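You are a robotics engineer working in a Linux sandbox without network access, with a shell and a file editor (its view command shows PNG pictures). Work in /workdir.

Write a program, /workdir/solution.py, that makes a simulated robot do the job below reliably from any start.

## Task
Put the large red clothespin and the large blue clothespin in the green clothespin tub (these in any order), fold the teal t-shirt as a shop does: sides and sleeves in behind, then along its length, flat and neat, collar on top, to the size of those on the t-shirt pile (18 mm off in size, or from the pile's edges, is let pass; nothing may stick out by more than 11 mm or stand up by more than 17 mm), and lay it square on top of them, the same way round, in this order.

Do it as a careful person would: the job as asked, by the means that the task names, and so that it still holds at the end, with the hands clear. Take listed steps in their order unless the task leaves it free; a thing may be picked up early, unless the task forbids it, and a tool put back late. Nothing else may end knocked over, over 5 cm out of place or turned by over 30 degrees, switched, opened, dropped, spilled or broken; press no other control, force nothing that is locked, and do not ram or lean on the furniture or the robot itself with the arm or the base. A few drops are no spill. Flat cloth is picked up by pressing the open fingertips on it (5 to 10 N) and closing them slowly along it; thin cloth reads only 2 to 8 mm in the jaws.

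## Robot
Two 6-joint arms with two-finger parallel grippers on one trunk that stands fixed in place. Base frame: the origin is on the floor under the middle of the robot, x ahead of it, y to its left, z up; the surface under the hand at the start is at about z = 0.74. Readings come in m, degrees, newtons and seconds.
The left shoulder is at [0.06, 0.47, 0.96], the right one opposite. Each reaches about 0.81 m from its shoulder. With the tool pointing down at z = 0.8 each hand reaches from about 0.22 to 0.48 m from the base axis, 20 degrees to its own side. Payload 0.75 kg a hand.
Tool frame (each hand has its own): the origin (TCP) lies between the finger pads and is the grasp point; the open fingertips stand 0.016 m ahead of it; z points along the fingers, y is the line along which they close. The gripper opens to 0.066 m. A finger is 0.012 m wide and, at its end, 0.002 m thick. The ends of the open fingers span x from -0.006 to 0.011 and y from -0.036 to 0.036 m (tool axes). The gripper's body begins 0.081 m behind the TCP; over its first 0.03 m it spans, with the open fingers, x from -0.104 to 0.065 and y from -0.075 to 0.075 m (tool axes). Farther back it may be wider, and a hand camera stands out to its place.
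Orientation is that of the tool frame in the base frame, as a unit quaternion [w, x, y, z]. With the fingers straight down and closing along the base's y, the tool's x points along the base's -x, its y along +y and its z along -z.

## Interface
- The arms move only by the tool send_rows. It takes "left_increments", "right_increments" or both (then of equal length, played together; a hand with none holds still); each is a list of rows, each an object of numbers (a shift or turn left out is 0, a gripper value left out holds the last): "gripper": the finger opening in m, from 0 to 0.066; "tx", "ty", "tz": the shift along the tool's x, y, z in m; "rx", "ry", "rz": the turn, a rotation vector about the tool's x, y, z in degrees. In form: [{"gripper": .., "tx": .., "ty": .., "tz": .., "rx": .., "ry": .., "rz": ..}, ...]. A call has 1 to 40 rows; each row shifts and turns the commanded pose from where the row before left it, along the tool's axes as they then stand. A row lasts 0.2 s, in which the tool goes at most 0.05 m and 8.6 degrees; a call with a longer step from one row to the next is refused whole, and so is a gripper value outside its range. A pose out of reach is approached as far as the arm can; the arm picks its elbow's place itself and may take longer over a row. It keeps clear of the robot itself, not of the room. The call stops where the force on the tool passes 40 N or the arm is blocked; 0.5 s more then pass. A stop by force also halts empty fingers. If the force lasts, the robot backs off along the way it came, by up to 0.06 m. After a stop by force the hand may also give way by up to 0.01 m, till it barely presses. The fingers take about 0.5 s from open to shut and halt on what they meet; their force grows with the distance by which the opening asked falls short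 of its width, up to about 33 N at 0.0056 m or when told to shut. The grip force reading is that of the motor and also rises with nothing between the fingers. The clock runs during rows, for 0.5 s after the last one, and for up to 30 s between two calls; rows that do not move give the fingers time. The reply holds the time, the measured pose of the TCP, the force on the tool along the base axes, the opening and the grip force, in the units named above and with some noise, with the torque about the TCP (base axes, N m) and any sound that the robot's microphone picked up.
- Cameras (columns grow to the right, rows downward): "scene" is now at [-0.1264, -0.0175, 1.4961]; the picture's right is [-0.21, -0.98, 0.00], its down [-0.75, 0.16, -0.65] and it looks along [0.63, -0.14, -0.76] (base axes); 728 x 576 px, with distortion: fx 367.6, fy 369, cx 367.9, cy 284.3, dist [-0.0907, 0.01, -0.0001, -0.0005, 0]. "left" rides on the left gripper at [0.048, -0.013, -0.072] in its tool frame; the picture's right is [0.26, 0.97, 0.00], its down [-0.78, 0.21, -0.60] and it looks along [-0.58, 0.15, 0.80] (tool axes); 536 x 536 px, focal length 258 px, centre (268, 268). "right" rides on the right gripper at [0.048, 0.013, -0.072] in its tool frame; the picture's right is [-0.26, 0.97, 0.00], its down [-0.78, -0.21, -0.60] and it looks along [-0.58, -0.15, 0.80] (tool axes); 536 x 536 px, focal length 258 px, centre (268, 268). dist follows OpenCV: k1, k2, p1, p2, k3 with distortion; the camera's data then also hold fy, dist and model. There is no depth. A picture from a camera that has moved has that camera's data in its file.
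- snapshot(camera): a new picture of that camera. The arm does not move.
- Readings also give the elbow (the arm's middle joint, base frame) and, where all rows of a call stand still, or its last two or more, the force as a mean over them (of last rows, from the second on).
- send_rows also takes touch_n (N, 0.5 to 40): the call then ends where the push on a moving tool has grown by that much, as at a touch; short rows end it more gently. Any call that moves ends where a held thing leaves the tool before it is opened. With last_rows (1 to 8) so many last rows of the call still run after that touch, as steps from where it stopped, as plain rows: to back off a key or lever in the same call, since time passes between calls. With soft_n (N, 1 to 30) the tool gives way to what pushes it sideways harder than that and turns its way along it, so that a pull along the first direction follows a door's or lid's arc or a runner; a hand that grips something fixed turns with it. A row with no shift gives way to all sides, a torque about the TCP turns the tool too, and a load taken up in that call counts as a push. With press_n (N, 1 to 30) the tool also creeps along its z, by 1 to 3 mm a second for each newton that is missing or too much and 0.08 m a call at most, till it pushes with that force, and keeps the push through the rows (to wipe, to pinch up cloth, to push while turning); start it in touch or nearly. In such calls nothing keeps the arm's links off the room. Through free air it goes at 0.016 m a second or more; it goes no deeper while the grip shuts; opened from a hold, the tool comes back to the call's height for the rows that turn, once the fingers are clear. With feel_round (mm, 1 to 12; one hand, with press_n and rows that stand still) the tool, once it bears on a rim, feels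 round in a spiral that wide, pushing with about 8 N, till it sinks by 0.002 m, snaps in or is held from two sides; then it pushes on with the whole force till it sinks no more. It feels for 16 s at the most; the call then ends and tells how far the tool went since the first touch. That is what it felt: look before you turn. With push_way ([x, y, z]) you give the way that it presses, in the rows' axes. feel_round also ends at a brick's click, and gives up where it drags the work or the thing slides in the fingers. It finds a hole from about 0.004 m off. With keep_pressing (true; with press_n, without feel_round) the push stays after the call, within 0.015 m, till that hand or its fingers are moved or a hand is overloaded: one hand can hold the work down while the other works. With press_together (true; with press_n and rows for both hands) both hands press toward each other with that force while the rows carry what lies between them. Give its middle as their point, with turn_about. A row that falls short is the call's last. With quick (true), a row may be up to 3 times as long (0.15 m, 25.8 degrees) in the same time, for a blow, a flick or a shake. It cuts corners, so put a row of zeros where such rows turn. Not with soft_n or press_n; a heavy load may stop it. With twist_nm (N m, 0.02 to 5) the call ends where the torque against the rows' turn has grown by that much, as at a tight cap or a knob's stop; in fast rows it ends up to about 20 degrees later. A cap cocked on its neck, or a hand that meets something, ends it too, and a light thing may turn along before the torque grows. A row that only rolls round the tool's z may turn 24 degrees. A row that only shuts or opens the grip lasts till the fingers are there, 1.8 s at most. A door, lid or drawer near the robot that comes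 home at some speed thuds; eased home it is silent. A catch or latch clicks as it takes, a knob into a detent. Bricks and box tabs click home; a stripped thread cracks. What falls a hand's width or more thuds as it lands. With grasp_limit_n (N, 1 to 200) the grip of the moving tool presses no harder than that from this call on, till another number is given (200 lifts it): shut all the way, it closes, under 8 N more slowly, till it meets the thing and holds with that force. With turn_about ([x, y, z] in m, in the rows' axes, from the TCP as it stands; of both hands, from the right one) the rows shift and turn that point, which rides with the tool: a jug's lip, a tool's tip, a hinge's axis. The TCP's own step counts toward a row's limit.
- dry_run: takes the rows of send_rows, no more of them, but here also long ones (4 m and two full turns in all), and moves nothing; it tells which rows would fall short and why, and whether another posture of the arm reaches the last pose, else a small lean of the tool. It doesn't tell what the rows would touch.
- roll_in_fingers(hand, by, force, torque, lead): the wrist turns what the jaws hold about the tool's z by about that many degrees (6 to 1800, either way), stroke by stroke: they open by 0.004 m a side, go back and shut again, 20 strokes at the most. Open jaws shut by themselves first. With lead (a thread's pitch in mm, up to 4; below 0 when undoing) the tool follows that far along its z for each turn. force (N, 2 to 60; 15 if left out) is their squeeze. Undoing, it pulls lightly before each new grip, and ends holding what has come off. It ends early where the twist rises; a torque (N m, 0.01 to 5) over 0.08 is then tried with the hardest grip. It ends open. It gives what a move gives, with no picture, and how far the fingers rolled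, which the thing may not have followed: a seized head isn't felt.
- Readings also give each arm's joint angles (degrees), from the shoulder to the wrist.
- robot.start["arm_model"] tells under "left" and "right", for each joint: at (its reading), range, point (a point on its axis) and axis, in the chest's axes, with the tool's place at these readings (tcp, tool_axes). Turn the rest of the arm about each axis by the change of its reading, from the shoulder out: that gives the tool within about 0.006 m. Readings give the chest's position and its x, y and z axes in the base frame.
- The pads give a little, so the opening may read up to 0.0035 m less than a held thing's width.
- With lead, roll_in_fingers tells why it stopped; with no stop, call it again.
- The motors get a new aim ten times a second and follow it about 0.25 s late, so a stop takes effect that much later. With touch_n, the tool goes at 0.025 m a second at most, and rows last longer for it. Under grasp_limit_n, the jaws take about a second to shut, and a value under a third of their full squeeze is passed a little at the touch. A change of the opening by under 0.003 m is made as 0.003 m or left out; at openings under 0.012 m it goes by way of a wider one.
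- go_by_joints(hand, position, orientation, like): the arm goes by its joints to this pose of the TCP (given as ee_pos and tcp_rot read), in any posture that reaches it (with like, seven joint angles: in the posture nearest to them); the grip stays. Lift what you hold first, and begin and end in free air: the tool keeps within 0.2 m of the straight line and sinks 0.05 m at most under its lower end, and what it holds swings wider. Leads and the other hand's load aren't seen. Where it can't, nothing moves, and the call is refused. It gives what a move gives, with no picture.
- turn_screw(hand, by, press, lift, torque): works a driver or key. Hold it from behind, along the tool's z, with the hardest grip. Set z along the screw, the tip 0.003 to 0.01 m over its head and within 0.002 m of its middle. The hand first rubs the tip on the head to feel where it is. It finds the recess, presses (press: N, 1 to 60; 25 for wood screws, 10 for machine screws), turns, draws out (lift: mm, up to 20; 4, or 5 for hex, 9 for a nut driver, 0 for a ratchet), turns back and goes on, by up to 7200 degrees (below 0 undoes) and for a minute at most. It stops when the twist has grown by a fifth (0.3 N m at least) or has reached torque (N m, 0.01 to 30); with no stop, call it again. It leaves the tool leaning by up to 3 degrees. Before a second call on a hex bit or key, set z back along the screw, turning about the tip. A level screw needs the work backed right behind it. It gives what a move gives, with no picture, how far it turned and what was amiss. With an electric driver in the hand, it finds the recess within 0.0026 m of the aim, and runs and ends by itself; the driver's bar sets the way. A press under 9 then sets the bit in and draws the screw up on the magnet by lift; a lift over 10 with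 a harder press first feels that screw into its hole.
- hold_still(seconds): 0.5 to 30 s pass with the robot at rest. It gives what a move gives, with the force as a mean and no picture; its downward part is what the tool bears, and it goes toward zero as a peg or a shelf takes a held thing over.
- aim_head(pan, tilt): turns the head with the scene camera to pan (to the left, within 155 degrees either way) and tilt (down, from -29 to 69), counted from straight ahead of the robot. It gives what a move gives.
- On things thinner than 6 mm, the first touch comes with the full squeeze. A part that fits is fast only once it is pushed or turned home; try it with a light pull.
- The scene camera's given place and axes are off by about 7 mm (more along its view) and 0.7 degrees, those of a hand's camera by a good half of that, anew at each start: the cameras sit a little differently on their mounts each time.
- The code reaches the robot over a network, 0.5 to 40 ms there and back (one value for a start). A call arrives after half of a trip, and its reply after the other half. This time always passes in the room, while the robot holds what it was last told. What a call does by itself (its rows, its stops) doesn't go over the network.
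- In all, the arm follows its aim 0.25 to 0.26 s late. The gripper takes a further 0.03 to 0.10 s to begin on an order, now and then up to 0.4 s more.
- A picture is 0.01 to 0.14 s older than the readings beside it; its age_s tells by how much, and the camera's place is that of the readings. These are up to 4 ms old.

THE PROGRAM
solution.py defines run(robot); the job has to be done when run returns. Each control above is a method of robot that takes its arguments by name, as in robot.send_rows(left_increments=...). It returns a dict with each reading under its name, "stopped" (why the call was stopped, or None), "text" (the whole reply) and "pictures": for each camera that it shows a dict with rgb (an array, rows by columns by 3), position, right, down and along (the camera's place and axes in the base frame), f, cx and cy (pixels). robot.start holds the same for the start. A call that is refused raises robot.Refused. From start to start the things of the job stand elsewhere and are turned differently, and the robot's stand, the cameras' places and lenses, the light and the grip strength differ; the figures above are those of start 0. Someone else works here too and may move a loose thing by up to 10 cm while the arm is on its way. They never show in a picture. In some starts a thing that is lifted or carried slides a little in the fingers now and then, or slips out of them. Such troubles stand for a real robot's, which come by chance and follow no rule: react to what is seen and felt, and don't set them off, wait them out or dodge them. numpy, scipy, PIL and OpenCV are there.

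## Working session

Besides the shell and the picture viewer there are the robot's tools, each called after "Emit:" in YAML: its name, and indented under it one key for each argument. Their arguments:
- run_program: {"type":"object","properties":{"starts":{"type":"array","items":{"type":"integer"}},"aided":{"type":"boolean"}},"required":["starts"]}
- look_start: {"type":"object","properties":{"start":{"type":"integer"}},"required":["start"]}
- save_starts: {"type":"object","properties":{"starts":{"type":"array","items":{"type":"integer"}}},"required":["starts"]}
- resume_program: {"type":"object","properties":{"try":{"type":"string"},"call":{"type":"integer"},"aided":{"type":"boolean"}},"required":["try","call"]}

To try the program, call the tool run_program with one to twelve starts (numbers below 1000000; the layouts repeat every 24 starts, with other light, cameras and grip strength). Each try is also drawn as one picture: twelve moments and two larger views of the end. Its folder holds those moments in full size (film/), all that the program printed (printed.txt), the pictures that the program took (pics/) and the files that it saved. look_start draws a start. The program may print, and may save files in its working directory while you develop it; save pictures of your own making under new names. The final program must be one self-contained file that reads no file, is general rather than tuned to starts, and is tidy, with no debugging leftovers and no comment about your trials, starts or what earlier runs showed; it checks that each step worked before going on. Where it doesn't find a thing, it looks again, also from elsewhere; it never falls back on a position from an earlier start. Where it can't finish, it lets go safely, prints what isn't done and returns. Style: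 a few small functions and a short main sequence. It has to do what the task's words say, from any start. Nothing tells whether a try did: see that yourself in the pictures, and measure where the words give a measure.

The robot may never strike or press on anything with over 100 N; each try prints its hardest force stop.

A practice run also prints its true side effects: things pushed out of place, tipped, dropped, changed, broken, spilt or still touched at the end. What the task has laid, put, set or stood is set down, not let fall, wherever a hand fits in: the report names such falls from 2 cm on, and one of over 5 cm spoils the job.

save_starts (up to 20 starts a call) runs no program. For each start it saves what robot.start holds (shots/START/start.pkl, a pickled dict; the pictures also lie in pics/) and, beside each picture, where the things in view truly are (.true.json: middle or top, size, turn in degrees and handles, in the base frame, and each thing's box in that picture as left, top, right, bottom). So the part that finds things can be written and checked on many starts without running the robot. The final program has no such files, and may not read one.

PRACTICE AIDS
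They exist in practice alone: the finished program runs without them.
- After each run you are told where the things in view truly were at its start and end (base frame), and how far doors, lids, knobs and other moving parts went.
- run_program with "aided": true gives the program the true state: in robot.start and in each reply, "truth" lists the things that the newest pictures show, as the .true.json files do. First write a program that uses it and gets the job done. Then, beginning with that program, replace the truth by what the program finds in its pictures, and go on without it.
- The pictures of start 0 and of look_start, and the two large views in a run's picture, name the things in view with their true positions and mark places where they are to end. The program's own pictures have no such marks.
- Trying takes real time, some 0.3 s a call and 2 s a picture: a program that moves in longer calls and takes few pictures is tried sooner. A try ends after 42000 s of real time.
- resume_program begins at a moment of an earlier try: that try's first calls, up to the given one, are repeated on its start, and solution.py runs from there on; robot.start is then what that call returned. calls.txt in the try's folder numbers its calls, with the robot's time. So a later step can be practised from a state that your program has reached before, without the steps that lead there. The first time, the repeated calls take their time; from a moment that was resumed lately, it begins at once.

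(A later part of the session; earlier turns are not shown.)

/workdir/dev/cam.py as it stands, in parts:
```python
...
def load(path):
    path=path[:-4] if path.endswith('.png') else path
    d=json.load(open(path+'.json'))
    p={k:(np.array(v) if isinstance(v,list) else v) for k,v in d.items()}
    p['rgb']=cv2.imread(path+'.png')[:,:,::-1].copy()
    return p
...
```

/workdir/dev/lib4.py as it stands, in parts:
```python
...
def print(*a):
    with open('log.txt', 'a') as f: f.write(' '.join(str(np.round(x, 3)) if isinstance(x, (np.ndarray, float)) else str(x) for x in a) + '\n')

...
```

```bash
cd /workdir; cat dev/e.py; cat dev/view.py; cat dev/crop.py
```

```text
STARTS = [0, 1, 3, 4, 5, 6, 7, 10, 15, 16, 17, 23]
TOP = 0.781

def take_fold_line(A, pic, tag, vh):
    for k in range(3):
        C = cloth(pic); o, ang = edge_line(C, -90, 1, 0.04, 0.19); u, v = unit(ang), unit(ang + 90)
        o = o - v * 0.1725; neck = collar(C, o, u, v); vs = np.clip((neck - o) @ v, -0.015, 0.015) + W / 2 - 0.004
        pts = {'left': o + v * vh + u * (ends(C, o, u, v, vh)[0] + 0.014), 'right': o + v * vs + u * (ends(C, o, u, v, vs)[1] - 0.017)}
        yaws = {h: ang + 90 - 90 * s for h, s in SIDE.items()}
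        ok = pinch(A, {h: square(h, at(p, 0.76), yaws[h]) for h, p in pts.items()}, 0.042 + 0.006 * k, scene=pic, tag=f'{tag}{k}')
        if ok and A.width('left') > 0.0033 or k == 2: break
        let_go(A, 0.05); pic = A.snap()
    pts = {h: p + A.off[h] for h, p in pts.items()}
    return (pts['left'] + pts['right']) / 2, np.linalg.norm(pts['left'] - pts['right']) + 0.014, ang

def widths(pic, y0, at_u=(0.015, 0.06, 0.15, 0.24, 0.33, 0.39, 0.42)):
    C = cloth(pic, TABLE + 0.008); U = y0 + 0.012 - C[:, 1]
    if np.ptp(U) < 0.45 or U.min() > 0.05: return None
    us = np.arange(0.10, 0.35, 0.02); line = np.polyfit(us, [C[abs(U - u) < 0.004, 0].max() for u in us], 1)
    out = np.array([np.polyval(line, u) - C[abs(U - u) < abs(U - u).min() + 0.004, 0].min() for u in at_u])
    print('widths', out, 'far', line)
    return out

def z_fold(A, pic, far, y0, vh=0.096):
    m, span, ang = take_fold_line(A, pic, 'Z', vh); yaws = {'left': -90, 'right': 90}
    home = {'left': [far - (W / 2 - vh), y0], 'right': [far, y0 - span]}
    e = {'left': -0.158, 'right': -0.174}
    leg = lambda k, x, z, step=0.03: {**{h: reach(h, at(home[h], 0.756 + z) + [k * e[h] + x, 0, 0], yaws[h]) for h in HANDS}, 'step': step}
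    A.play({**pair([m[0] - 0.04, m[1]], span, ang + 180, 0.90, yaws), 'step': 0.035}, leg(0, -0.05, 0.39, 0.04), leg(1, 0.17, 0.41), dict(rows=2),
           leg(1, 0.13, 0.385, 0.025), leg(1, 0.08, 0.355, 0.025), leg(1, 0, 0.275), leg(1, -0.085, 0.195), leg(1, -0.07, 0.165),
           leg(0.2, -0.085, 0.10), leg(0, -0.06, 0.05, 0.02), leg(0, 0, 0.012, 0.02))
    let_go(A, 0.022)
    pic = A.snap(tag='strip'); widths(pic, y0)
    return pic

def extents(pic, o, yaw, z, at_s, at_v):
    C = cloth(pic, z); w, v = unit(yaw), unit(yaw + 90)
    across = np.array([ends(C, o, v, w, s) for s in at_s]); along = np.array([ends(C, o, w, v, a) for a in at_v])
    print('extents v', np.round(across.T * 1000).astype(int).tolist(), 's', np.round(along.T * 1000).astype(int).tolist())
    return across, along


def nip(A, h, pose, opening, press=0.010):
    down = lambda w, depth: {h: landed(pose, w, TABLE - depth), h + '_grip': w}
    A.play(down(opening, -0.016), {**down(opening, press - 0.003), 'step': 0.015}, {**down(0.014, press + 0.003), 'rows': 3}, down(0.0, press))
    return A.width(h)

def take_middle(A, pic, upper, inset, opening, sweep):
    C = cloth(pic, TABLE + 0.008); o, ang, half, length = strip_frame(C, -90, 0.08, 0.36); print('strip', o, ang, half, length)
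    u, v = unit(ang), unit(ang + 90); along = length - upper
    edge = {h: o + u * along + v * e for h, e in zip(HANDS[::-1], ends(C, o, v, u, along))}; print('edges', edge)
    held, insets = {}, {}
    for h in ('right', 'left'):
        s = SIDE[h]
        if sweep and h == 'right':
            pose = lambda w, z: landed(holding(h, at(edge[h] + v * (0.042 - w / 2), z), ang, 0, 2, 0, (20, 1, 20)), w, z)
            fix = hover(A, pic, {h: pose(0.066, TABLE)}, edge, 0.066, 'M')[h]
            at_ = lambda w, z, **k: {h: shifted(pose(w, z), fix), h + '_grip': w, **k}
            A.play(at_(0.066, TABLE + 0.015), at_(0.066, TABLE - 0.006, step=0.012))
            fix = fix + UP * np.clip(float(A.pose(h)[2] - A.cmd[h][2]) - 0.008, -0.004, 0.008)
            A.play(*[at_(w, TABLE - 0.008, rows=2) for w in (0.05, 0.03, 0.014)], at_(0.0, TABLE - 0.010)); insets[h] = 0.042
            print('nip', h, 'sweep', A.width(h)); A.snap(h, 'Mr0'); held[h] = tips(A.cmd[h])
            A.play({h: holding(h, at(held[h], TABLE + 0.010), ang, 0, 25, 0, (2, 1, 4))})
            continue
        pose = lambda d: landed(holding(h, at(edge[h] - v * s * d, TABLE - 0.004), ang, -90 * s, 12 if s > 0 else 10, 0, (1, 3.5, 1.2)), opening)
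        fix = hover(A, pic, {h: pose(inset)}, edge, opening, 'M')[h]
        for k, d in enumerate((inset, inset + 0.006, inset - 0.003)):
            P = shifted(pose(d), fix); w = nip(A, h, P, min(opening + 0.006 * k, 0.066), 0.010 + 0.002 * k)
            print('nip', h, d, w, P); A.snap(h, f'M{h[0]}{k}'); insets[h] = d
            if 0.0063 < w < 0.013 or k == 2: break
            A.play({h + '_grip': 0.03, h: shifted(A.cmd[h], UP * 0.008), 'rows': 2}, {h: shifted(P, UP * 0.03), h + '_grip': opening})
        held[h] = tips(A.cmd[h])
        if h == 'right': A.play({h: holding(h, at(held[h], TABLE + 0.006), ang, 90, 32, 0, (2, 1, 2))})
    print('pinched M', [A.width(h) for h in HANDS])
    return held, ang, insets

PATHS = {'L': ((0.255, 0.235, 0), (0.235, 0.20, 5), (0.17, 0.145, 15), (0.09, 0.08, 28), (0.03, 0.035, 35)),
         'arc': ((0.26, 0.228, 0), (0.195, 0.20, 12), (0.115, 0.15, 25), (0.05, 0.09, 35), (0.018, 0.04, 35))}

def lay_middle(A, held, ang, insets, c, yaw, sweep, path, lays, slack):
    m = (held['left'] + held['right']) / 2; A.span = (held['left'] - held['right']) @ unit(ang + 90)
    w, v = unit(yaw), unit(yaw + 90); o = c - w * L / 2; print('span', A.span, insets)
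    yaws = {'left': -90, 'right': 0 if sweep else 90}; outs = {'left': 15, 'right': 60 if sweep else 30}
    def carry(p, z, to, pitch, step=0.03):
        return {**{h: holding(h, at(p, z) + unit(to + 90) * s * A.span / 2, to, yaws[h], outs[h] - 15 * (h == 'right' and sweep and z < 0.83), pitch * (0.55 if s > 0 else 1)) for h, s in SIDE.items()}, 'step': step}
    side = (insets['right'] - insets['left']) / 2
    leg = lambda s, h, pitch, step=0.022, dv=0: carry(o + w * s + v * (side + dv), TOP + h, yaw, pitch, step)
    A.play(carry(m, 0.82, ang, 0, 0.02), carry(m, 1.02, ang, 0), dict(rows=1))
    gap = lambda: np.linalg.norm(tips(A.pose('left')) - tips(A.pose('right')))
    print('gap', A.span, gap()); A.snap(tag='Mup')
    A.play(carry([0.44, 0.05], 1.05, -40, 0), carry([0.46, 0.0], 1.055, yaw - 10, 0))
    most = A.span + 0.02
    while A.span < most:
        A.span += 0.008; A.play(carry([0.46, 0.0], 1.055, yaw - 10, 0)); print('tighten', A.span, gap())
        if A.span - gap() > 0.016: break
    A.span = min(gap() + 0.003, A.span) - slack; A.snap(tag='Mhang')
    dv = ds = 0
    for k in range(lays):
        way = [leg(s + ds, h, pitch, dv=dv * (0.5 + s * 2)) for s, h, pitch in PATHS[path]]
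        A.play(leg(PATHS[path][0][0] + ds, 0.272, 0, 0.03, dv), dict(rows=3)); A.snap(tag=f'over{k}')
        A.play(*way, leg(0.008 + ds, 0.018, 35, 0.015, dv * 0.5))
        across, along = extents(A.snap(tag=f'laid{k}'), o, yaw, TOP + 0.015, (0.10, 0.14, 0.17, 0.19), (-0.09, -0.055, 0, 0.055, 0.09))
        if k + 1 < lays:
            dv -= np.clip(across[1:3].mean(), -0.025, 0.025); ds -= np.clip(along[[1, 3], 1].mean() - 0.242, -0.02, 0.02) * 0.7; print('correct', dv, ds)
            A.play(*[{**g, 'step': 0.035} for g in way[-2::-2]])
    back = lambda h, d: moved(h, A.cmd[h], -rot(A.cmd[h]).apply(UP) * d + UP * d * 0.2)
    A.play({'left_grip': 0.024, 'right_grip': 0.02 if sweep else 0.024, 'rows': 3},
           {'left': back('left', 0.035), 'right': shifted(A.cmd['right'], UP * 0.008 - v * 0.06) if sweep else back('right', 0.035), 'step': 0.014})
    park(A)
    return o

# y0, inset, opening, right hand sweeps, path, lays, slack
VARIANTS = [(0.35, 0.020, 0.044, 0, 'L', 1, 0), (0.35, 0.026, 0.056, 0, 'arc', 2, 0), (0.385, 0.022, 0.05, 1, 'L', 2, 0), (0.335, 0.020, 0.056, 0, 'arc', 1, 0),
            (0.365, 0.022, 0.05, 0, 'L', 2, 0), (0.35, 0.032, 0.056, 0, 'L', 1, 0), (0.385, 0.022, 0.05, 1, 'arc', 1, 0), (0.335, 0.026, 0.044, 0, 'L', 2, 0.01),
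            (0.35, 0.020, 0.056, 0, 'arc', 2, 0.01), (0.365, 0.026, 0.056, 0, 'arc', 1, 0), (0.385, 0.028, 0.05, 1, 'L', 1, 0), (0.35, 0.024, 0.05, 0, 'L', 2, 0)]

def run(robot):
    A = Arms(robot); A.off = {}
    T = {t['name']: t for t in robot.start['truth']}
    k = STARTS.index(LAYOUT[tuple(T['peg tub']['top'][:2])])
    y0, inset, opening, sweep, path, lays, slack = VARIANTS[k]; print('variant', VARIANTS[k])
    A.call('aim_head', pan=0, tilt=46)
    park(A)
    pic = A.snap(tag='start'); view = top_view(pic, 0.752); front = table_front(pic)
    seen = [GRID[largest(colour_mask(view, c) * (GRID[..., 1] < 0.42) * (GRID[..., 1] > -0.1)) > 0].mean(0) for c in ('red', 'blue')]
    A.fix = at(np.mean([T[f'large {c} clothespin']['centre'][:2] for c in ('red', 'blue')], 0) - np.mean(seen, 0), 0); print('fix', A.fix, 'front', front)
    near = max(0.285, front + A.fix[0] + 0.025)
    clear_table(A, T); park(A, ['left'])
    open_by_sleeves(A)
    pic = open_by_hem(A)
    pic = turn_across(A, pic, near, 0.19)
    pic = z_fold(A, pic, near + 0.20, y0)
    C = cloth(pic)
    if np.ptp(C[:, 0]) > 0.29: return
    c, yaw, pic = see_pile(A, 'p0')
    for i in range(3):
        goal = np.array([max(0.415, near + 0.10), C[:, 1].min() - 0.122, 0])
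        if abs(c[1] - goal[1]) < 0.012: break
        push_pile(A, c, yaw, goal, 14, 15)
        c, yaw, pic = see_pile(A, 'p1')
    held, ang, insets = take_middle(A, pic, 0.247, inset, opening, sweep)
    if min(A.width(h) for h in HANDS) < 0.001: return
    o = lay_middle(A, held, ang, insets, c, yaw, sweep, path, lays, slack)
    extents(A.snap(tag='end'), o, yaw, TOP + 0.015, (0.02, 0.05, 0.10, 0.14, 0.17, 0.19), (-0.09, -0.055, 0, 0.055, 0.09))
    A.play(dict(right=reach('right', at(c - unit(yaw) * 0.10, 0.95), yaw), right_grip=0.066)); A.snap('right', 'endr')
"""view.py run starts tags [x0 x1 y0 y1 res z]: top views of tagged pictures, one row a start"""
import sys, glob, os; sys.path.insert(0,'/workdir/dev')
from cam import *
def tagged(d,t):
    f=f'{d}/tag_{t}.npz'
    if not os.path.exists(f): return None
    return {k:(v if v.ndim else float(v)) for k,v in np.load(f).items()}
def panel(d,t,box):
    x0,x1,y0,y1,res,z=box; raw=t.startswith('@'); p=tagged(d,t.lstrip('@'))
    H,W=len(np.arange(x1,x0,-res)),len(np.arange(y1,y0,-res))
    if p is None: return np.zeros((H,W,3),np.uint8)
    if raw:
        im=p['rgb']
        if im.shape[1]>600: im=im[20:450,150:650]
        im=cv2.resize(im,(W,H),interpolation=cv2.INTER_AREA)
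    else:
        im=ortho(p,z,x0,x1,y0,y1,res)
        for x in np.arange(-1,1.01,0.1):
            r=int(round((x1-x)/res)); c=int(round((y1-x)/res))
            if 0<=r<H: im[r,::6]=(255,0,255)
            if 0<=c<W: im[::6,c]=(255,0,255)
    im=im.copy(); cv2.putText(im,d.split('start')[-1]+' '+t,(3,13),0,0.45,(0,0,0),1,cv2.LINE_AA)
    return im[:,:,::-1]
if __name__=='__main__':
    run=sys.argv[1]; starts=sys.argv[2].split(','); tags=sys.argv[3].split(',')
    box=[0.2,0.8,-0.33,0.33,0.0025,0.745]; cols=int(os.environ.get('COLS',0))
    for k,v in enumerate(sys.argv[4:]): box[k]=float(v)
    if starts==['all']: starts=sorted([d.split('start')[-1] for d in glob.glob(f'/workdir/runs/{run}_start*')],key=int)
    ims=[panel(f'/workdir/runs/{run}_start{s}',t,box) for s in starts for t in tags]
    cols=cols or len(tags)
    while len(ims)%cols: ims.append(np.zeros_like(ims[0]))
    cv2.imwrite('/tmp/m.png',np.vstack([np.hstack(ims[k:k+cols]) for k in range(0,len(ims),cols)]))
"""crop.py run starts tags u0 u1 v0 v1 scale"""
import sys,os; sys.path.insert(0,'/workdir/dev')
from view import *
run=sys.argv[1]; starts=sys.argv[2].split(','); tags=sys.argv[3].split(','); u0,u1,v0,v1=map(int,sys.argv[4:8]); k=float(sys.argv[8])
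if starts==['all']: starts=sorted([d.split('start')[-1] for d in glob.glob(f'/workdir/runs/{run}_start*')],key=int)
ims=[]
for s in starts:
    for t in tags:
        p=tagged(f'/workdir/runs/{run}_start{s}',t)
        im=np.zeros((v1-v0,u1-u0,3),np.uint8) if p is None else np.clip(p['rgb'][v0:v1,u0:u1]/p['white']*225,0,255).astype(np.uint8)
        im=cv2.resize(im,None,fx=k,fy=k,interpolation=cv2.INTER_CUBIC if k>1 else cv2.INTER_AREA); cv2.putText(im,s+' '+t,(3,13),0,0.45,(255,0,0),1,cv2.LINE_AA); ims.append(im[:,:,::-1])
cols=int(os.environ.get('COLS',0)) or len(tags)
while len(ims)%cols: ims.append(np.zeros_like(ims[0]))
cv2.imwrite(os.environ.get('OUT','/tmp/m.png'),np.vstack([np.hstack(ims[k:k+cols]) for k in range(0,len(ims),cols)]))
```

```bash
cd /workdir; for s in 0 1 3 4 5 6 7 10 15 16 17 23; do echo "== $s"; grep -v '!!' runs/020_start$s/log.txt | grep -E 'variant|widths|extents|correct|snap scene end|^pile|^span|^gap|tighten' | cut -c1-420; done
```

```text
== 0
variant (0.35, 0.02, 0.044, 0, 'L', 1, 0)
widths [0.205 0.207 0.204 0.201 0.198 0.196 0.195] far [0.035 0.484]
pile [ 0.486 -0.522  0.   ] -1.102 0.229 0.208
pile [ 0.428 -0.268  0.   ] 17.745 0.228 0.208
pile [ 0.425 -0.264  0.   ] 17.021 0.227 0.209
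span 0.153 {'right': 0.017, 'left': 0.02}
gap 0.153 0.151
tighten 0.161 0.156
tighten 0.169 0.162
tighten 0.177 0.17
extents v [[-123, -130, -124, -116], [67, 117, 122, 126]] s [[11, 7, 69, 55, 134], [225, 242, 226, 240, 231]]
#87 snap scene end own=[[0.485, -0.122, 0.788], [0.528, -0.364, 0.752], [0.535, -0.304, 0.782], [0.463, -0.249, 0.794]] neck=[0.528, -0.23, 0.783] open=0.33 top=0.813 [[0.282, -0.193, 0.787], [0.331, -0.386, 0.8], [0.539, -0.394, 0.751], [0.466, -0.111, 0.798]]
extents v [[-104, -114, -125, -132, -121, -116], [112, 114, 117, 122, 127, 129]] s [[-1, -8, -10, -8, -3], [225, 238, 223, 238, 228]]
== 1
variant (0.35, 0.026, 0.056, 0, 'arc', 2, 0)
widths [0.214 0.213 0.208 0.204 0.2   0.198 0.197] far [0.026 0.488]
pile [ 0.5  -0.54  0.  ] 31.891 0.232 0.216
pile [ 0.407 -0.269  0.   ] 16.991 0.231 0.209
pile [ 0.406 -0.265  0.   ] 16.144 0.231 0.209
span 0.139 {'right': 0.032, 'left': 0.026}
gap 0.139 0.135
tighten 0.147 0.14
tighten 0.155 0.144
tighten 0.163 0.151
extents v [[-113, -117, -117, -118], [68, 118, 119, 118]] s [[7, 6, 5, 3, 132], [226, 229, 210, 224, 213]]
correct -0.001 0.011
extents v [[-113, -116, -118, -118], [63, 122, 126, 129]] s [[24, 25, 78, 64, 145], [240, 244, 226, 238, 226]]
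#89 snap scene end own=[[0.489, -0.166, 0.795], [0.535, -0.296, 0.792], [0.474, -0.28, 0.787], [0.444, -0.256, 0.796]] neck=[0.511, -0.237, 0.787] open=0.3 top=0.818 [[0.271, -0.2, 0.81], [0.319, -0.393, 0.801], [0.548, -0.336, 0.784], [0.468, -0.123, 0.774]]
extents v [[-108, -111, -111, -115, -117, -119], [103, 106, 112, 122, 127, 130]] s [[4, -1, -3, -2, 5], [239, 243, 227, 238, 226]]
== 3
variant (0.385, 0.022, 0.05, 1, 'L', 2, 0)
widths [0.189 0.19  0.192 0.192 0.19  0.188 0.186] far [0.066 0.472]
pile [ 0.418 -0.505  0.   ] 12.529 0.229 0.209
pile [ 0.363 -0.234  0.   ] 21.038 0.226 0.208
pile [ 0.363 -0.234  0.   ] 20.956 0.226 0.208
pile [ 0.363 -0.234  0.   ] 20.956 0.226 0.208
span 0.121 {'right': 0.042, 'left': 0.027999999999999997}
gap 0.121 0.117
tighten 0.129 0.124
tighten 0.137 0.126
tighten 0.145 0.129
extents v [[-96, -99, -101, -104], [52, 125, 128, 129]] s [[28, 1, 12, 67, 134], [215, 224, 212, 228, 228]]
correct -0.013 0.011
extents v [[-102, -103, -107, -113], [116, 123, 130, 131]] s [[30, 9, 80, 108, 134], [228, 237, 218, 228, 227]]
#92 snap scene end own=[[0.426, -0.135, 0.789], [0.453, -0.224, 0.801], [0.425, -0.215, 0.802], [0.413, -0.23, 0.803]] neck=[0.457, -0.19, 0.783] open=0.28 top=0.822 [[0.219, -0.181, 0.805], [0.283, -0.348, 0.793], [0.493, -0.319, 0.785], [0.406, -0.085, 0.781]]
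extents v [[-83, -97, -95, -99, -108, -113], [104, 110, 117, 124, 131, 131]] s [[28, 9, 4, 3, 7], [228, 239, 218, 230, 227]]
== 4
variant (0.335, 0.02, 0.056, 0, 'arc', 1, 0)
widths [0.213 0.212 0.21  0.212 0.209 0.207 0.205] far [0.02  0.495]
pile [ 0.415 -0.49   0.   ] 7.431 0.227 0.202
pile [ 0.395 -0.268  0.   ] 19.654 0.227 0.204
span 0.166 {'right': 0.02, 'left': 0.02}
gap 0.166 0.162
tighten 0.174 0.18
tighten 0.182 0.179
tighten 0.19 0.182
extents v [[-112, -121, -130, -130], [148, 158, 140, 118]] s [[-1, -2, -6, 44, 89], [207, 215, 202, 213, 202]]
#86 snap scene end own=[[0.423, -0.135, 0.76], [0.518, -0.367, 0.78], [0.45, -0.256, 0.789], [0.418, -0.203, 0.789]] neck=[0.478, -0.235, 0.788] open=0.31 top=0.811 [[0.237, -0.211, 0.785], [0.296, -0.398, 0.792], [0.518, -0.373, 0.771], [0.407, -0.122, 0.749]]
extents v [[-93, -101, -113, -121, -130, -129], [126, 132, 151, 158, 142, 120]] s [[-11, -21, -24, -25, -25], [207, 215, 202, 212, 204]]
== 5
variant (0.365, 0.022, 0.05, 0, 'L', 2, 0)
widths [0.19  0.199 0.197 0.196 0.196 0.192 0.189] far [0.039 0.481]
pile [ 0.489 -0.486  0.   ] 9.819 0.23 0.207
pile [ 0.421 -0.263  0.   ] 19.502 0.23 0.207
pile [ 0.416 -0.25   0.   ] 15.35 0.23 0.206
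span 0.147 {'right': 0.027999999999999997, 'left': 0.022}
gap 0.147 0.15
tighten 0.155 0.148
tighten 0.163 0.152
tighten 0.171 0.153
extents v [[-110, -110, -113, -113], [66, 125, 129, 129]] s [[9, 8, 13, 18, 150], [223, 219, 223, 220, 225]]
correct -0.008 0.014
extents v [[-117, -119, -122, -122], [66, 73, 119, 118]] s [[26, 25, 31, 36, 164], [238, 230, 246, 237, 246]]
#88 snap scene end own=[[0.518, -0.113, 0.787], [0.554, -0.315, 0.793], [0.502, -0.264, 0.796], [0.486, -0.245, 0.794]] neck=[0.534, -0.267, 0.794] open=0.31 top=0.814 [[0.299, -0.178, 0.795], [0.328, -0.365, 0.802], [0.54, -0.352, 0.785], [0.513, -0.106, 0.782]]
extents v [[-95, -114, -117, -118, -121, -122], [96, 107, 112, 117, 119, 118]] s [[7, 6, 7, 15, 23], [237, 229, 242, 238, 246]]
== 6
variant (0.35, 0.032, 0.056, 0, 'L', 1, 0)
widths [0.202 0.195 0.206 0.215 0.218 0.216 0.211] far [0.058 0.477]
pile [ 0.525 -0.577  0.   ] 22.62 0.227 0.21
pile [ 0.414 -0.243  0.   ] 17.7 0.224 0.204
span 0.156 {'right': 0.029, 'left': 0.029}
gap 0.156 0.156
tighten 0.164 0.157
tighten 0.172 0.161
tighten 0.18 0.167
extents v [[-116, -122, -124, -118], [60, 132, 135, 132]] s [[13, 15, 16, 22, 143], [208, 207, 232, 219, 222]]
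#90 snap scene end own=[[0.453, -0.148, 0.79], [0.494, -0.286, 0.802], [0.463, -0.261, 0.796], [0.471, -0.166, 0.786]] neck=[0.524, -0.281, 0.783] open=0.33 top=0.815 [[0.27, -0.167, 0.794], [0.31, -0.383, 0.787], [0.538, -0.33, 0.79], [0.461, -0.099, 0.785]]
extents v [[-109, -112, -111, -119, -122, -116], [132, 134, 130, 131, 135, 133]] s [[-13, -12, -12, -7, -3], [208, 207, 234, 219, 222]]
== 7
variant (0.385, 0.022, 0.05, 1, 'arc', 1, 0)
widths [0.2   0.209 0.205 0.205 0.2   0.197 0.194] far [0.026 0.483]
pile [ 0.56  -0.573  0.   ] 16.26 0.23 0.212
pile [ 0.443 -0.23   0.   ] 9.09 0.232 0.206
pile [ 0.433 -0.208  0.   ] 7.667 0.232 0.206
span 0.125 {'right': 0.042, 'left': 0.027999999999999997}
gap 0.125 0.126
tighten 0.133 0.129
tighten 0.141 0.135
tighten 0.149 0.141
extents v [[-113, -118, -121, -118], [45, 126, 126, 125]] s [[26, -12, 2, 6, 153], [220, 230, 220, 232, 229]]
#85 snap scene end own=[[0.516, -0.106, 0.801], [0.525, -0.236, 0.792], [0.49, -0.227, 0.79], [0.459, -0.194, 0.807]] neck=[0.544, -0.207, 0.783] open=0.29 top=0.825 [[0.305, -0.112, 0.793], [0.313, -0.295, 0.784], [0.527, -0.315, 0.789], [0.511, -0.077, 0.773]]
extents v [[-88, -100, -113, -118, -121, -118], [116, 119, 121, 126, 126, 125]] s [[11, -14, -5, -6, 1], [220, 232, 220, 232, 230]]
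== 10
variant (0.335, 0.026, 0.044, 0, 'L', 2, 0.01)
widths [0.204 0.207 0.204 0.202 0.202 0.201 0.2  ] far [0.02  0.487]
pile [ 0.373 -0.457  0.   ] 18.435 0.231 0.209
pile [ 0.36  -0.283  0.   ] 23.749 0.229 0.209
pile [ 0.361 -0.284  0.   ] 24.075 0.229 0.209
pile [ 0.361 -0.284  0.   ] 24.075 0.23 0.209
span 0.145 {'right': 0.023, 'left': 0.023}
gap 0.145 0.152
tighten 0.153 0.149
tighten 0.161 0.158
tighten 0.169 0.161
extents v [[-109, -108, -110, -111], [73, 98, 100, 99]] s [[12, 14, 85, 70, 140], [226, 215, 235, 243, 225]]
correct 0.005 0.009
extents v [[-109, -107, -106, -107], [64, 112, 112, 118]] s [[19, 22, 53, 46, 131], [221, 232, 224, 235, 229]]
#98 snap scene end own=[[0.4, -0.171, 0.789], [0.468, -0.302, 0.789], [0.462, -0.286, 0.791], [0.403, -0.264, 0.801]] neck=[0.471, -0.248, 0.783] open=0.3 top=0.826 [[0.227, -0.231, 0.803], [0.294, -0.41, 0.796], [0.495, -0.373, 0.759], [0.403, -0.145, 0.809]]
extents v [[-104, -111, -110, -107, -104, -106], [99, 95, 109, 113, 112, 118]] s [[0, -4, -6, -2, 8], [221, 232, 224, 235, 229]]
== 15
variant (0.35, 0.02, 0.056, 0, 'arc', 2, 0.01)
widths [0.195 0.192 0.189 0.194 0.191 0.186 0.181] far [0.031 0.48 ]
pile [ 0.4   -0.486  0.   ] 16.699 0.238 0.219
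pile [ 0.367 -0.271  0.   ] 21.251 0.234 0.215
pile [ 0.365 -0.266  0.   ] 21.251 0.234 0.214
pile [ 0.365 -0.266  0.   ] 21.251 0.234 0.214
span 0.136 {'right': 0.026000000000000002, 'left': 0.02}
gap 0.136 0.139
tighten 0.144 0.139
tighten 0.152 0.149
tighten 0.16 0.154
extents v [[-126, -132, -136, -138], [50, 125, 128, 117]] s [[12, 5, 56, 90, 114], [237, 218, 205, 215, 203]]
correct 0.004 0.014
extents v [[-122, -126, -127, -129], [56, 137, 142, 131]] s [[29, 22, 68, 69, 123], [249, 245, 223, 235, 220]]
#90 snap scene end own=[[0.424, -0.142, 0.789], [0.504, -0.323, 0.774], [0.451, -0.231, 0.787], [0.408, -0.219, 0.797]] neck=[0.46, -0.227, 0.789] open=0.3 top=0.82 [[0.224, -0.225, 0.806], [0.298, -0.392, 0.786], [0.508, -0.346, 0.788], [0.412, -0.119, 0.782]]
extents v [[-102, -118, -125, -126, -127, -128], [92, 91, 114, 137, 140, 131]] s [[12, 11, -1, -1, 10], [250, 247, 223, 237, 221]]
== 16
variant (0.365, 0.026, 0.056, 0, 'arc', 1, 0)
widths [0.165 0.172 0.193 0.207 0.21  0.21  0.207] far [0.059 0.467]
pile [ 0.377 -0.528  0.   ] 6.633 0.226 0.205
pile [ 0.364 -0.26   0.   ] 17.103 0.224 0.205
pile [ 0.364 -0.26   0.   ] 16.699 0.224 0.205
pile [ 0.364 -0.26   0.   ] 16.699 0.224 0.205
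span 0.16 {'right': 0.023, 'left': 0.023}
gap 0.16 0.16
tighten 0.168 0.162
tighten 0.176 0.168
tighten 0.184 0.178
extents v [[-119, -114, -110, -105], [84, 136, 133, 129]] s [[24, 24, 89, 67, 105], [234, 242, 247, 233, 218]]
#94 snap scene end own=[[0.419, -0.165, 0.783], [0.475, -0.305, 0.785], [0.41, -0.297, 0.791], [0.4, -0.231, 0.795]] neck=[0.478, -0.248, 0.808] open=0.32 top=0.827 [[0.221, -0.175, 0.79], [0.265, -0.388, 0.8], [0.48, -0.346, 0.778], [0.409, -0.128, 0.783]]
extents v [[-109, -113, -113, -112, -110, -105], [130, 127, 131, 135, 133, 129]] s [[1, 0, -3, -1, 1], [234, 243, 249, 233, 218]]
== 17
variant (0.385, 0.028, 0.05, 1, 'L', 1, 0)
widths [0.218 0.219 0.22  0.214 0.209 0.204 0.193] far [0.017 0.494]
pile [ 0.443 -0.523  0.   ] 0.0 0.23 0.206
pile [ 0.405 -0.209  0.   ] 13.496 0.228 0.207
span 0.134 {'right': 0.042, 'left': 0.034}
gap 0.134 0.134
tighten 0.142 0.141
tighten 0.15 0.151
tighten 0.158 0.153
extents v [[-114, -115, -120, -124], [48, 142, 142, 138]] s [[21, 10, 75, 129, 147], [235, 247, 246, 250, 240]]
#82 snap scene end own=[[0.467, -0.105, 0.789], [0.507, -0.253, 0.796], [0.461, -0.219, 0.799], [0.468, -0.131, 0.788]] neck=[0.534, -0.201, 0.781] open=0.34 top=0.822 [[0.265, -0.121, 0.784], [0.31, -0.316, 0.8], [0.524, -0.31, 0.787], [0.478, -0.067, 0.766]]
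extents v [[-89, -102, -113, -114, -121, -124], [130, 130, 132, 141, 141, 138]] s [[20, 5, 3, 1, 1], [234, 248, 244, 250, 240]]
== 23
variant (0.35, 0.024, 0.05, 0, 'L', 2, 0)
widths [0.197 0.195 0.194 0.197 0.196 0.196 0.195] far [0.034 0.485]
pile [ 0.479 -0.49   0.   ] 3.122 0.229 0.209
pile [ 0.423 -0.247  0.   ] 19.29 0.226 0.208
span 0.135 {'right': 0.024, 'left': 0.03}
gap 0.135 0.132
tighten 0.143 0.138
tighten 0.151 0.146
tighten 0.159 0.149
extents v [[-110, -112, -113, -113], [59, 114, 114, 115]] s [[8, 7, 67, 53, 130], [215, 228, 214, 230, 239]]
correct -0.001 0.009
extents v [[-109, -112, -117, -119], [58, 119, 116, 114]] s [[21, 19, 82, 67, 143], [228, 237, 224, 240, 242]]
#89 snap scene end own=[[0.482, -0.16, 0.793], [0.534, -0.33, 0.786], [0.508, -0.23, 0.797], [0.482, -0.222, 0.794]] neck=[0.534, -0.221, 0.783] open=0.3 top=0.828 [[0.289, -0.183, 0.8], [0.339, -0.371, 0.803], [0.559, -0.35, 0.782], [0.497, -0.124, 0.826]]
extents v [[-91, -100, -111, -113, -118, -120], [110, 112, 118, 119, 116, 114]] s [[9, 3, 2, 4, 11], [228, 236, 223, 238, 246]]
```

```bash
cd /workdir; python3 -c "
import json
t=json.load(open('shots/0/pics/'+[f for f in __import__('os').listdir('shots/0/pics') if 'scene.true' in f][0]))
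for x in t['things']: print(x)
"; ls runs/020_start23 runs/020_start23/film
```

```text
{'name': 'large red clothespin', 'centre': [0.292, 0.067, 0.748], 'size': [0.084, 0.018, 0.016], 'yaw': 167.0, 'tilt': 0, 'foot_top_z': [0.74, 0.756], 'box': [288, 347, 301, 384]}
{'name': 'peg tub', 'top': [0.553, 0.215, 0.744], 'size': [0.124, 0.094], 'yaw': -64.0}
{'name': 'large blue clothespin', 'centre': [0.448, 0.064, 0.748], 'size': [0.084, 0.018, 0.016], 'yaw': -96.0, 'tilt': 0, 'foot_top_z': [0.74, 0.756], 'box': [274, 304, 308, 315]}
{'name': 'teal t-shirt', 'centre': [0.483, -0.173, 0.768], 'corners': [[0.382, -0.202, 0.742], [0.463, -0.311, 0.766], [0.597, -0.217, 0.742], [0.514, -0.021, 0.77]], 'top_z': 0.819, 'own_corners': [[0.485, -0.216, 0.743], [0.425, -0.2, 0.741], [0.506, -0.033, 0.741], [0.524, -0.251, 0.745]], 'lies_open': 0.22, 'neck': [0.539, -0.223, 0.742], 'box': [320, 253, 434, 314]}
runs/020_start23:
calls.txt
film
film.png
log.txt
pics
printed.txt
solution.py
tag_Mhang.npz
tag_Ml0.npz
tag_Ml1.npz
tag_Mprel.npz
tag_Mprer.npz
tag_Mr0.npz
tag_Mup.npz
tag_R.npz
tag_Z0l.npz
tag_Z0prel.npz
tag_Z0prer.npz
tag_Z0r.npz
tag_end.npz
tag_endr.npz
tag_flat.npz
tag_hang.npz
tag_hangb.npz
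tag_heap.npz
tag_laid0.npz
tag_laid1.npz
tag_lay1.npz
tag_over0.npz
tag_over1.npz
tag_p0.npz
tag_p1.npz
tag_start.npz
tag_stretch.npz
tag_strip.npz

runs/020_start23/film:
00_0s.png
01_19s.png
02_39s.png
03_50s.png
04_57s.png
05_81s.png
06_101s.png
07_118s.png
08_137s.png
09_158s.png
10_175s.png
11_194s.png
```

```bash
cd /workdir; COLS=4 python3 dev/view.py 020 all end 0.18 0.62 -0.46 -0.02 0.001 0.795; cp /tmp/m.png /tmp/m1.png; OUT=/tmp/m2.png COLS=4 python3 dev/crop.py 020 all endr 0 536 0 536 0.85; cat runs/020_start23/printed.txt
```

```text
(no output)
```

View /tmp/m1.png

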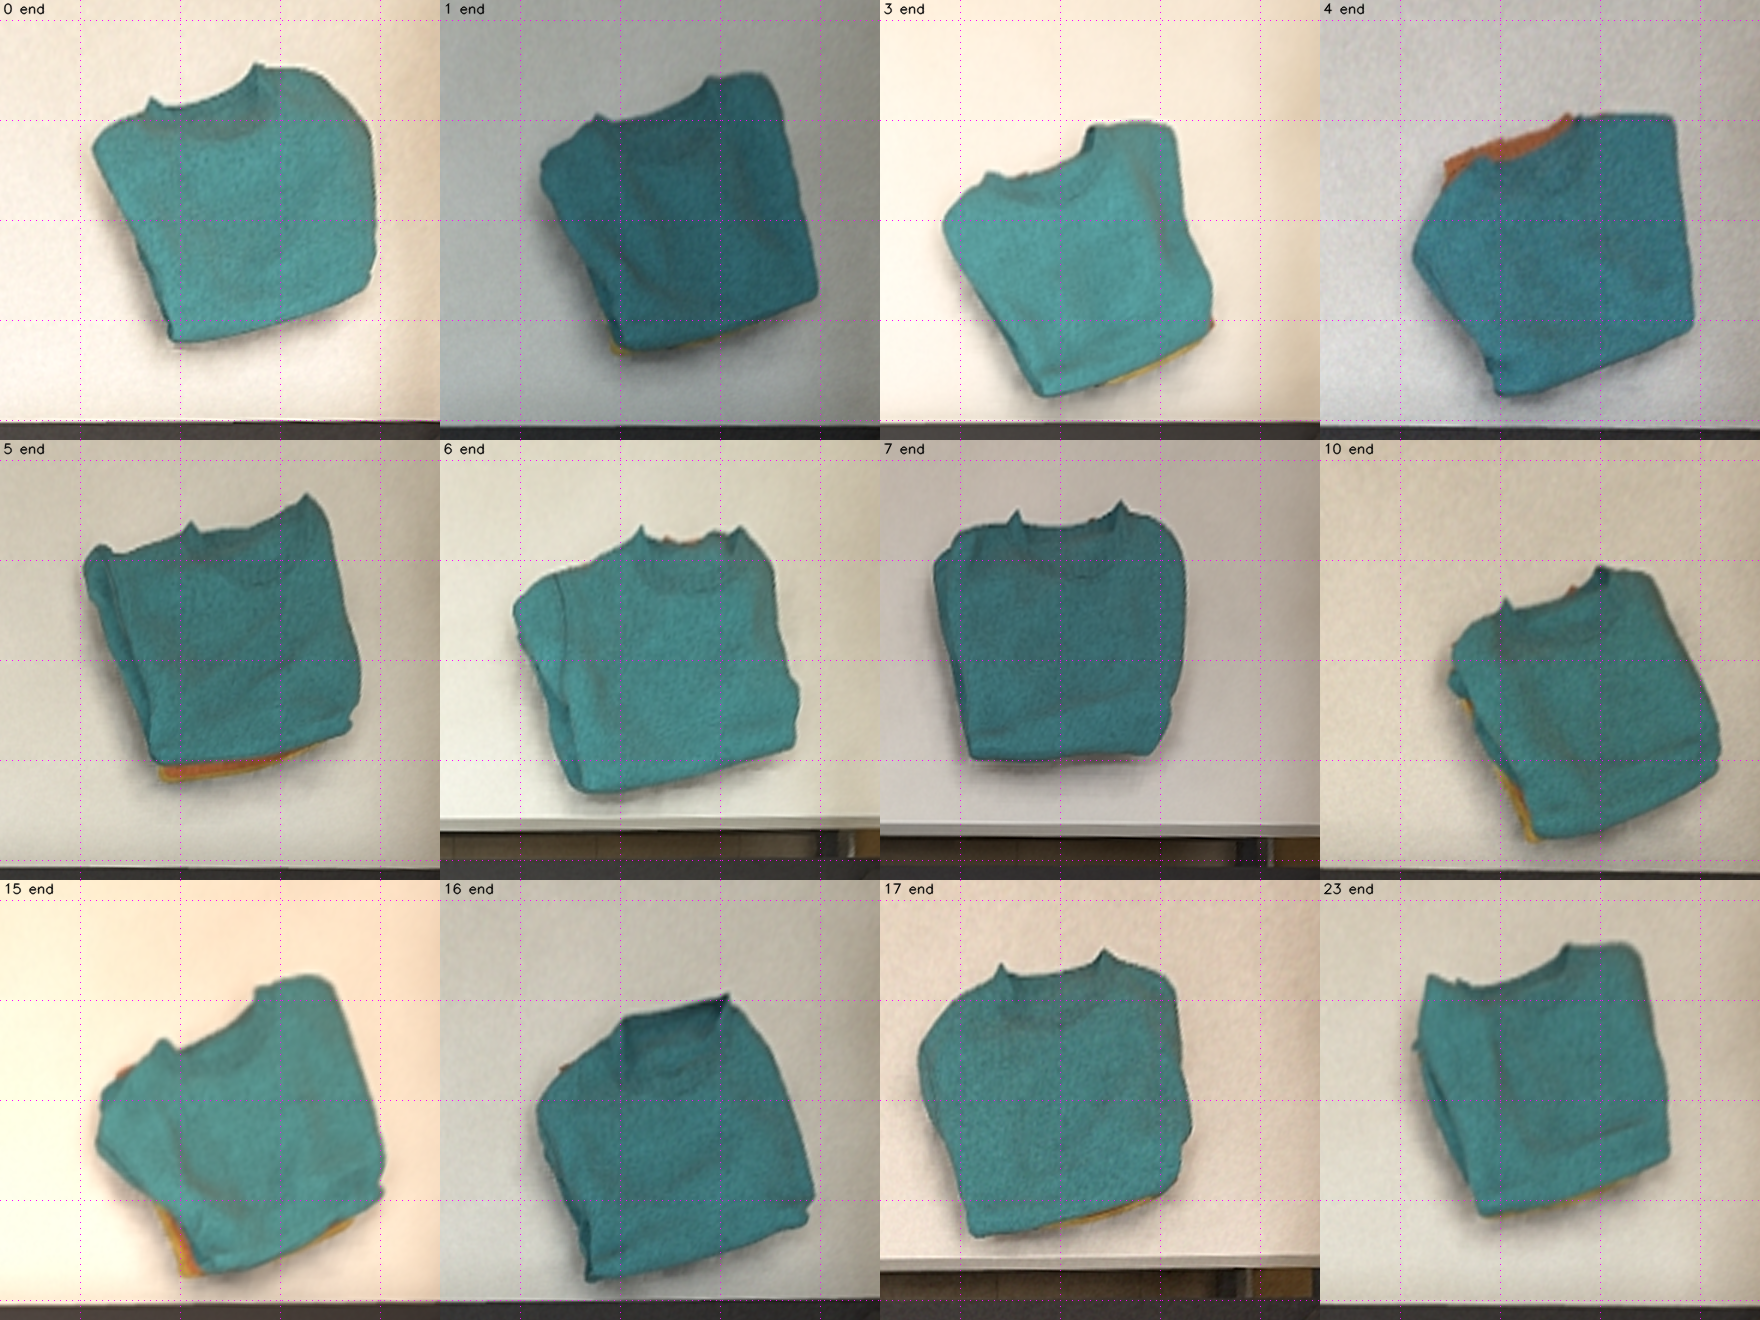

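View /tmp/m2.png

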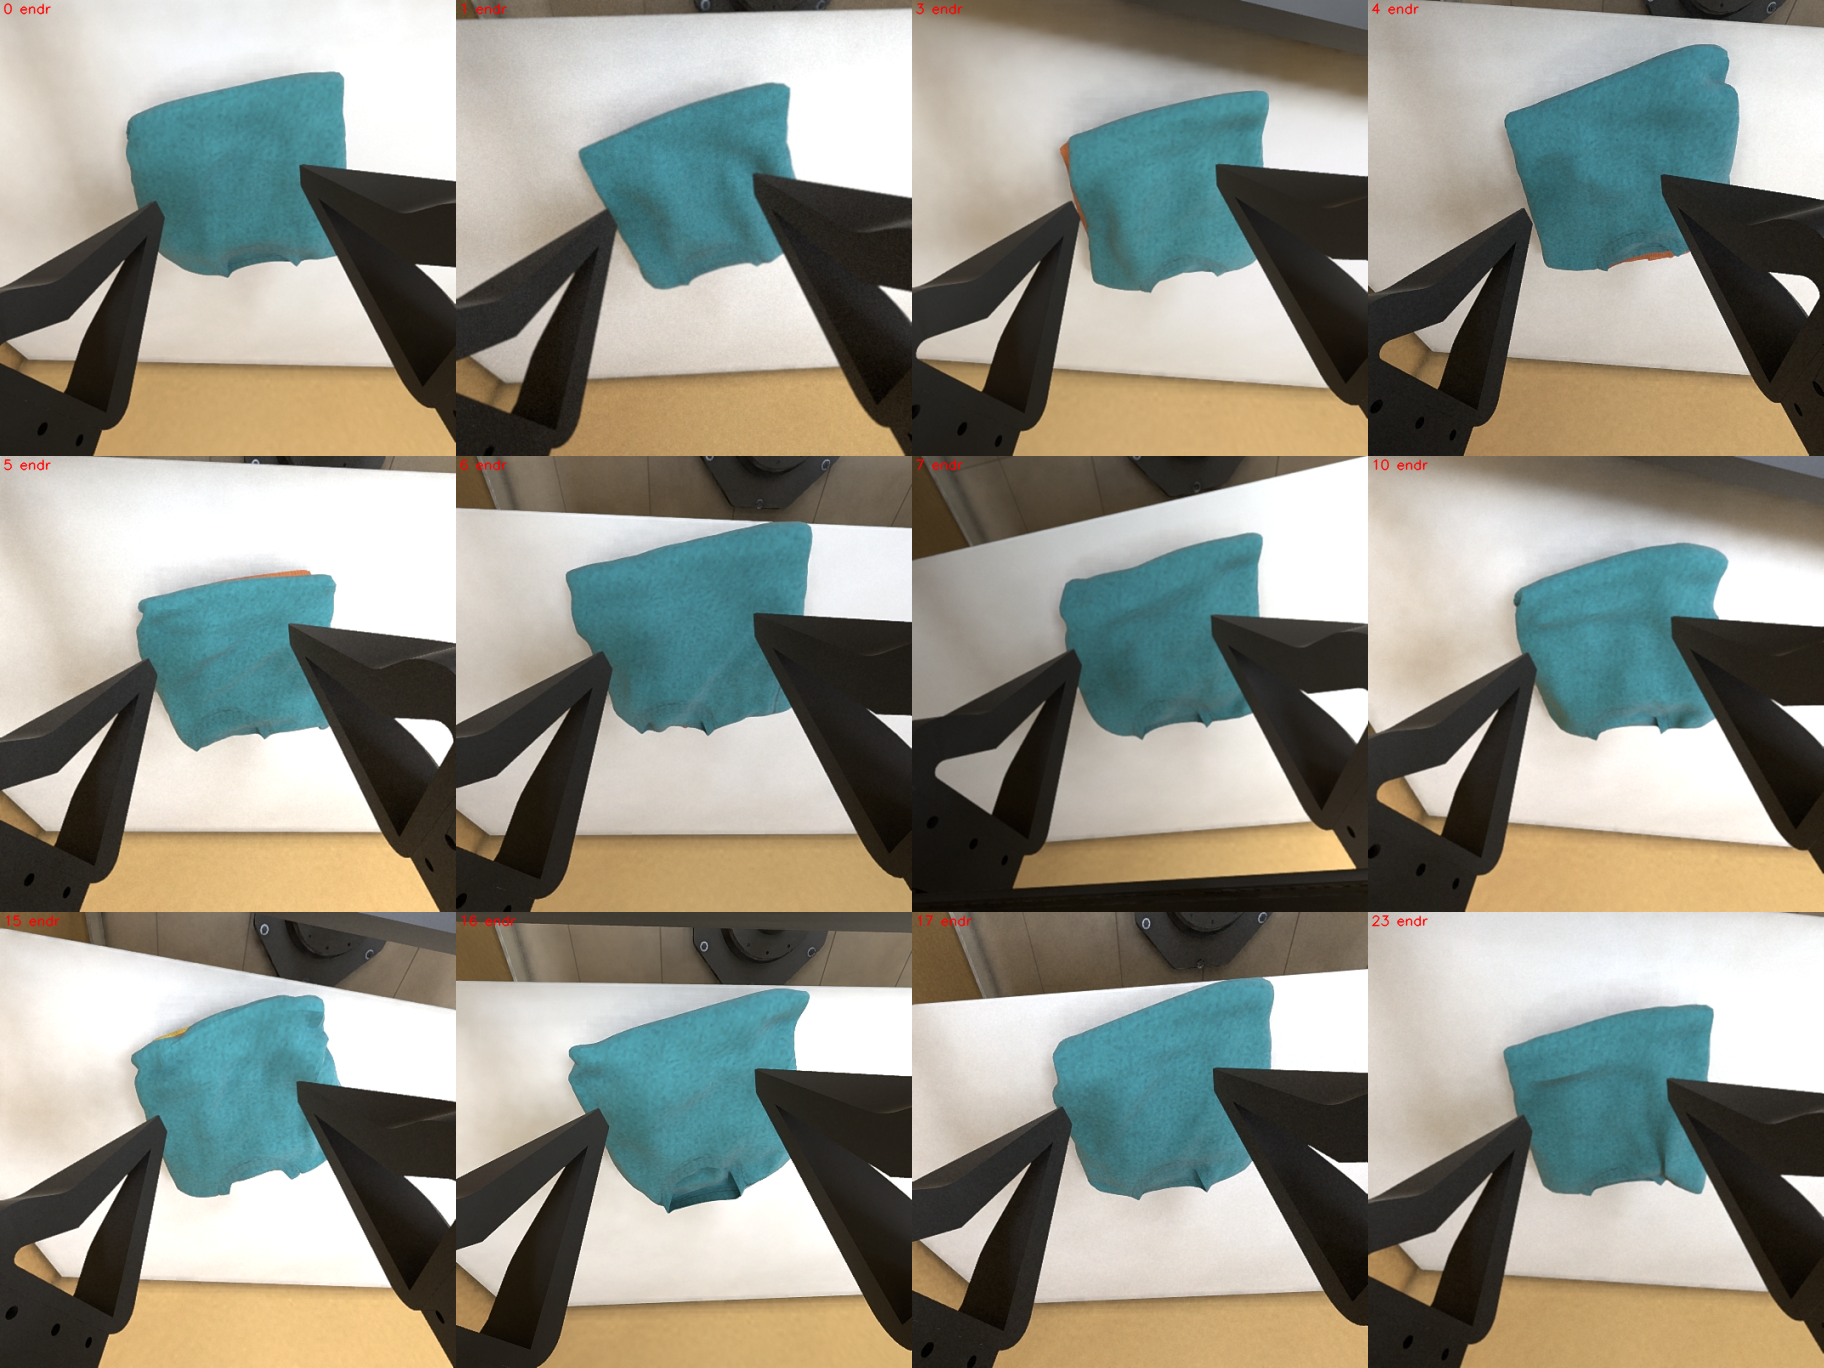

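```bash
cd /workdir; COLS=3 python3 dev/view.py 020 all strip 0.24 0.54 -0.18 0.42 0.001 0.748; cp /tmp/m.png /tmp/m1.png; OUT=/tmp/m2.png COLS=6 python3 dev/crop.py 020 0,1,5,6,10,23 Mup,Mhang,over0 230 530 110 410 1.0
```

```text
(no output)
```

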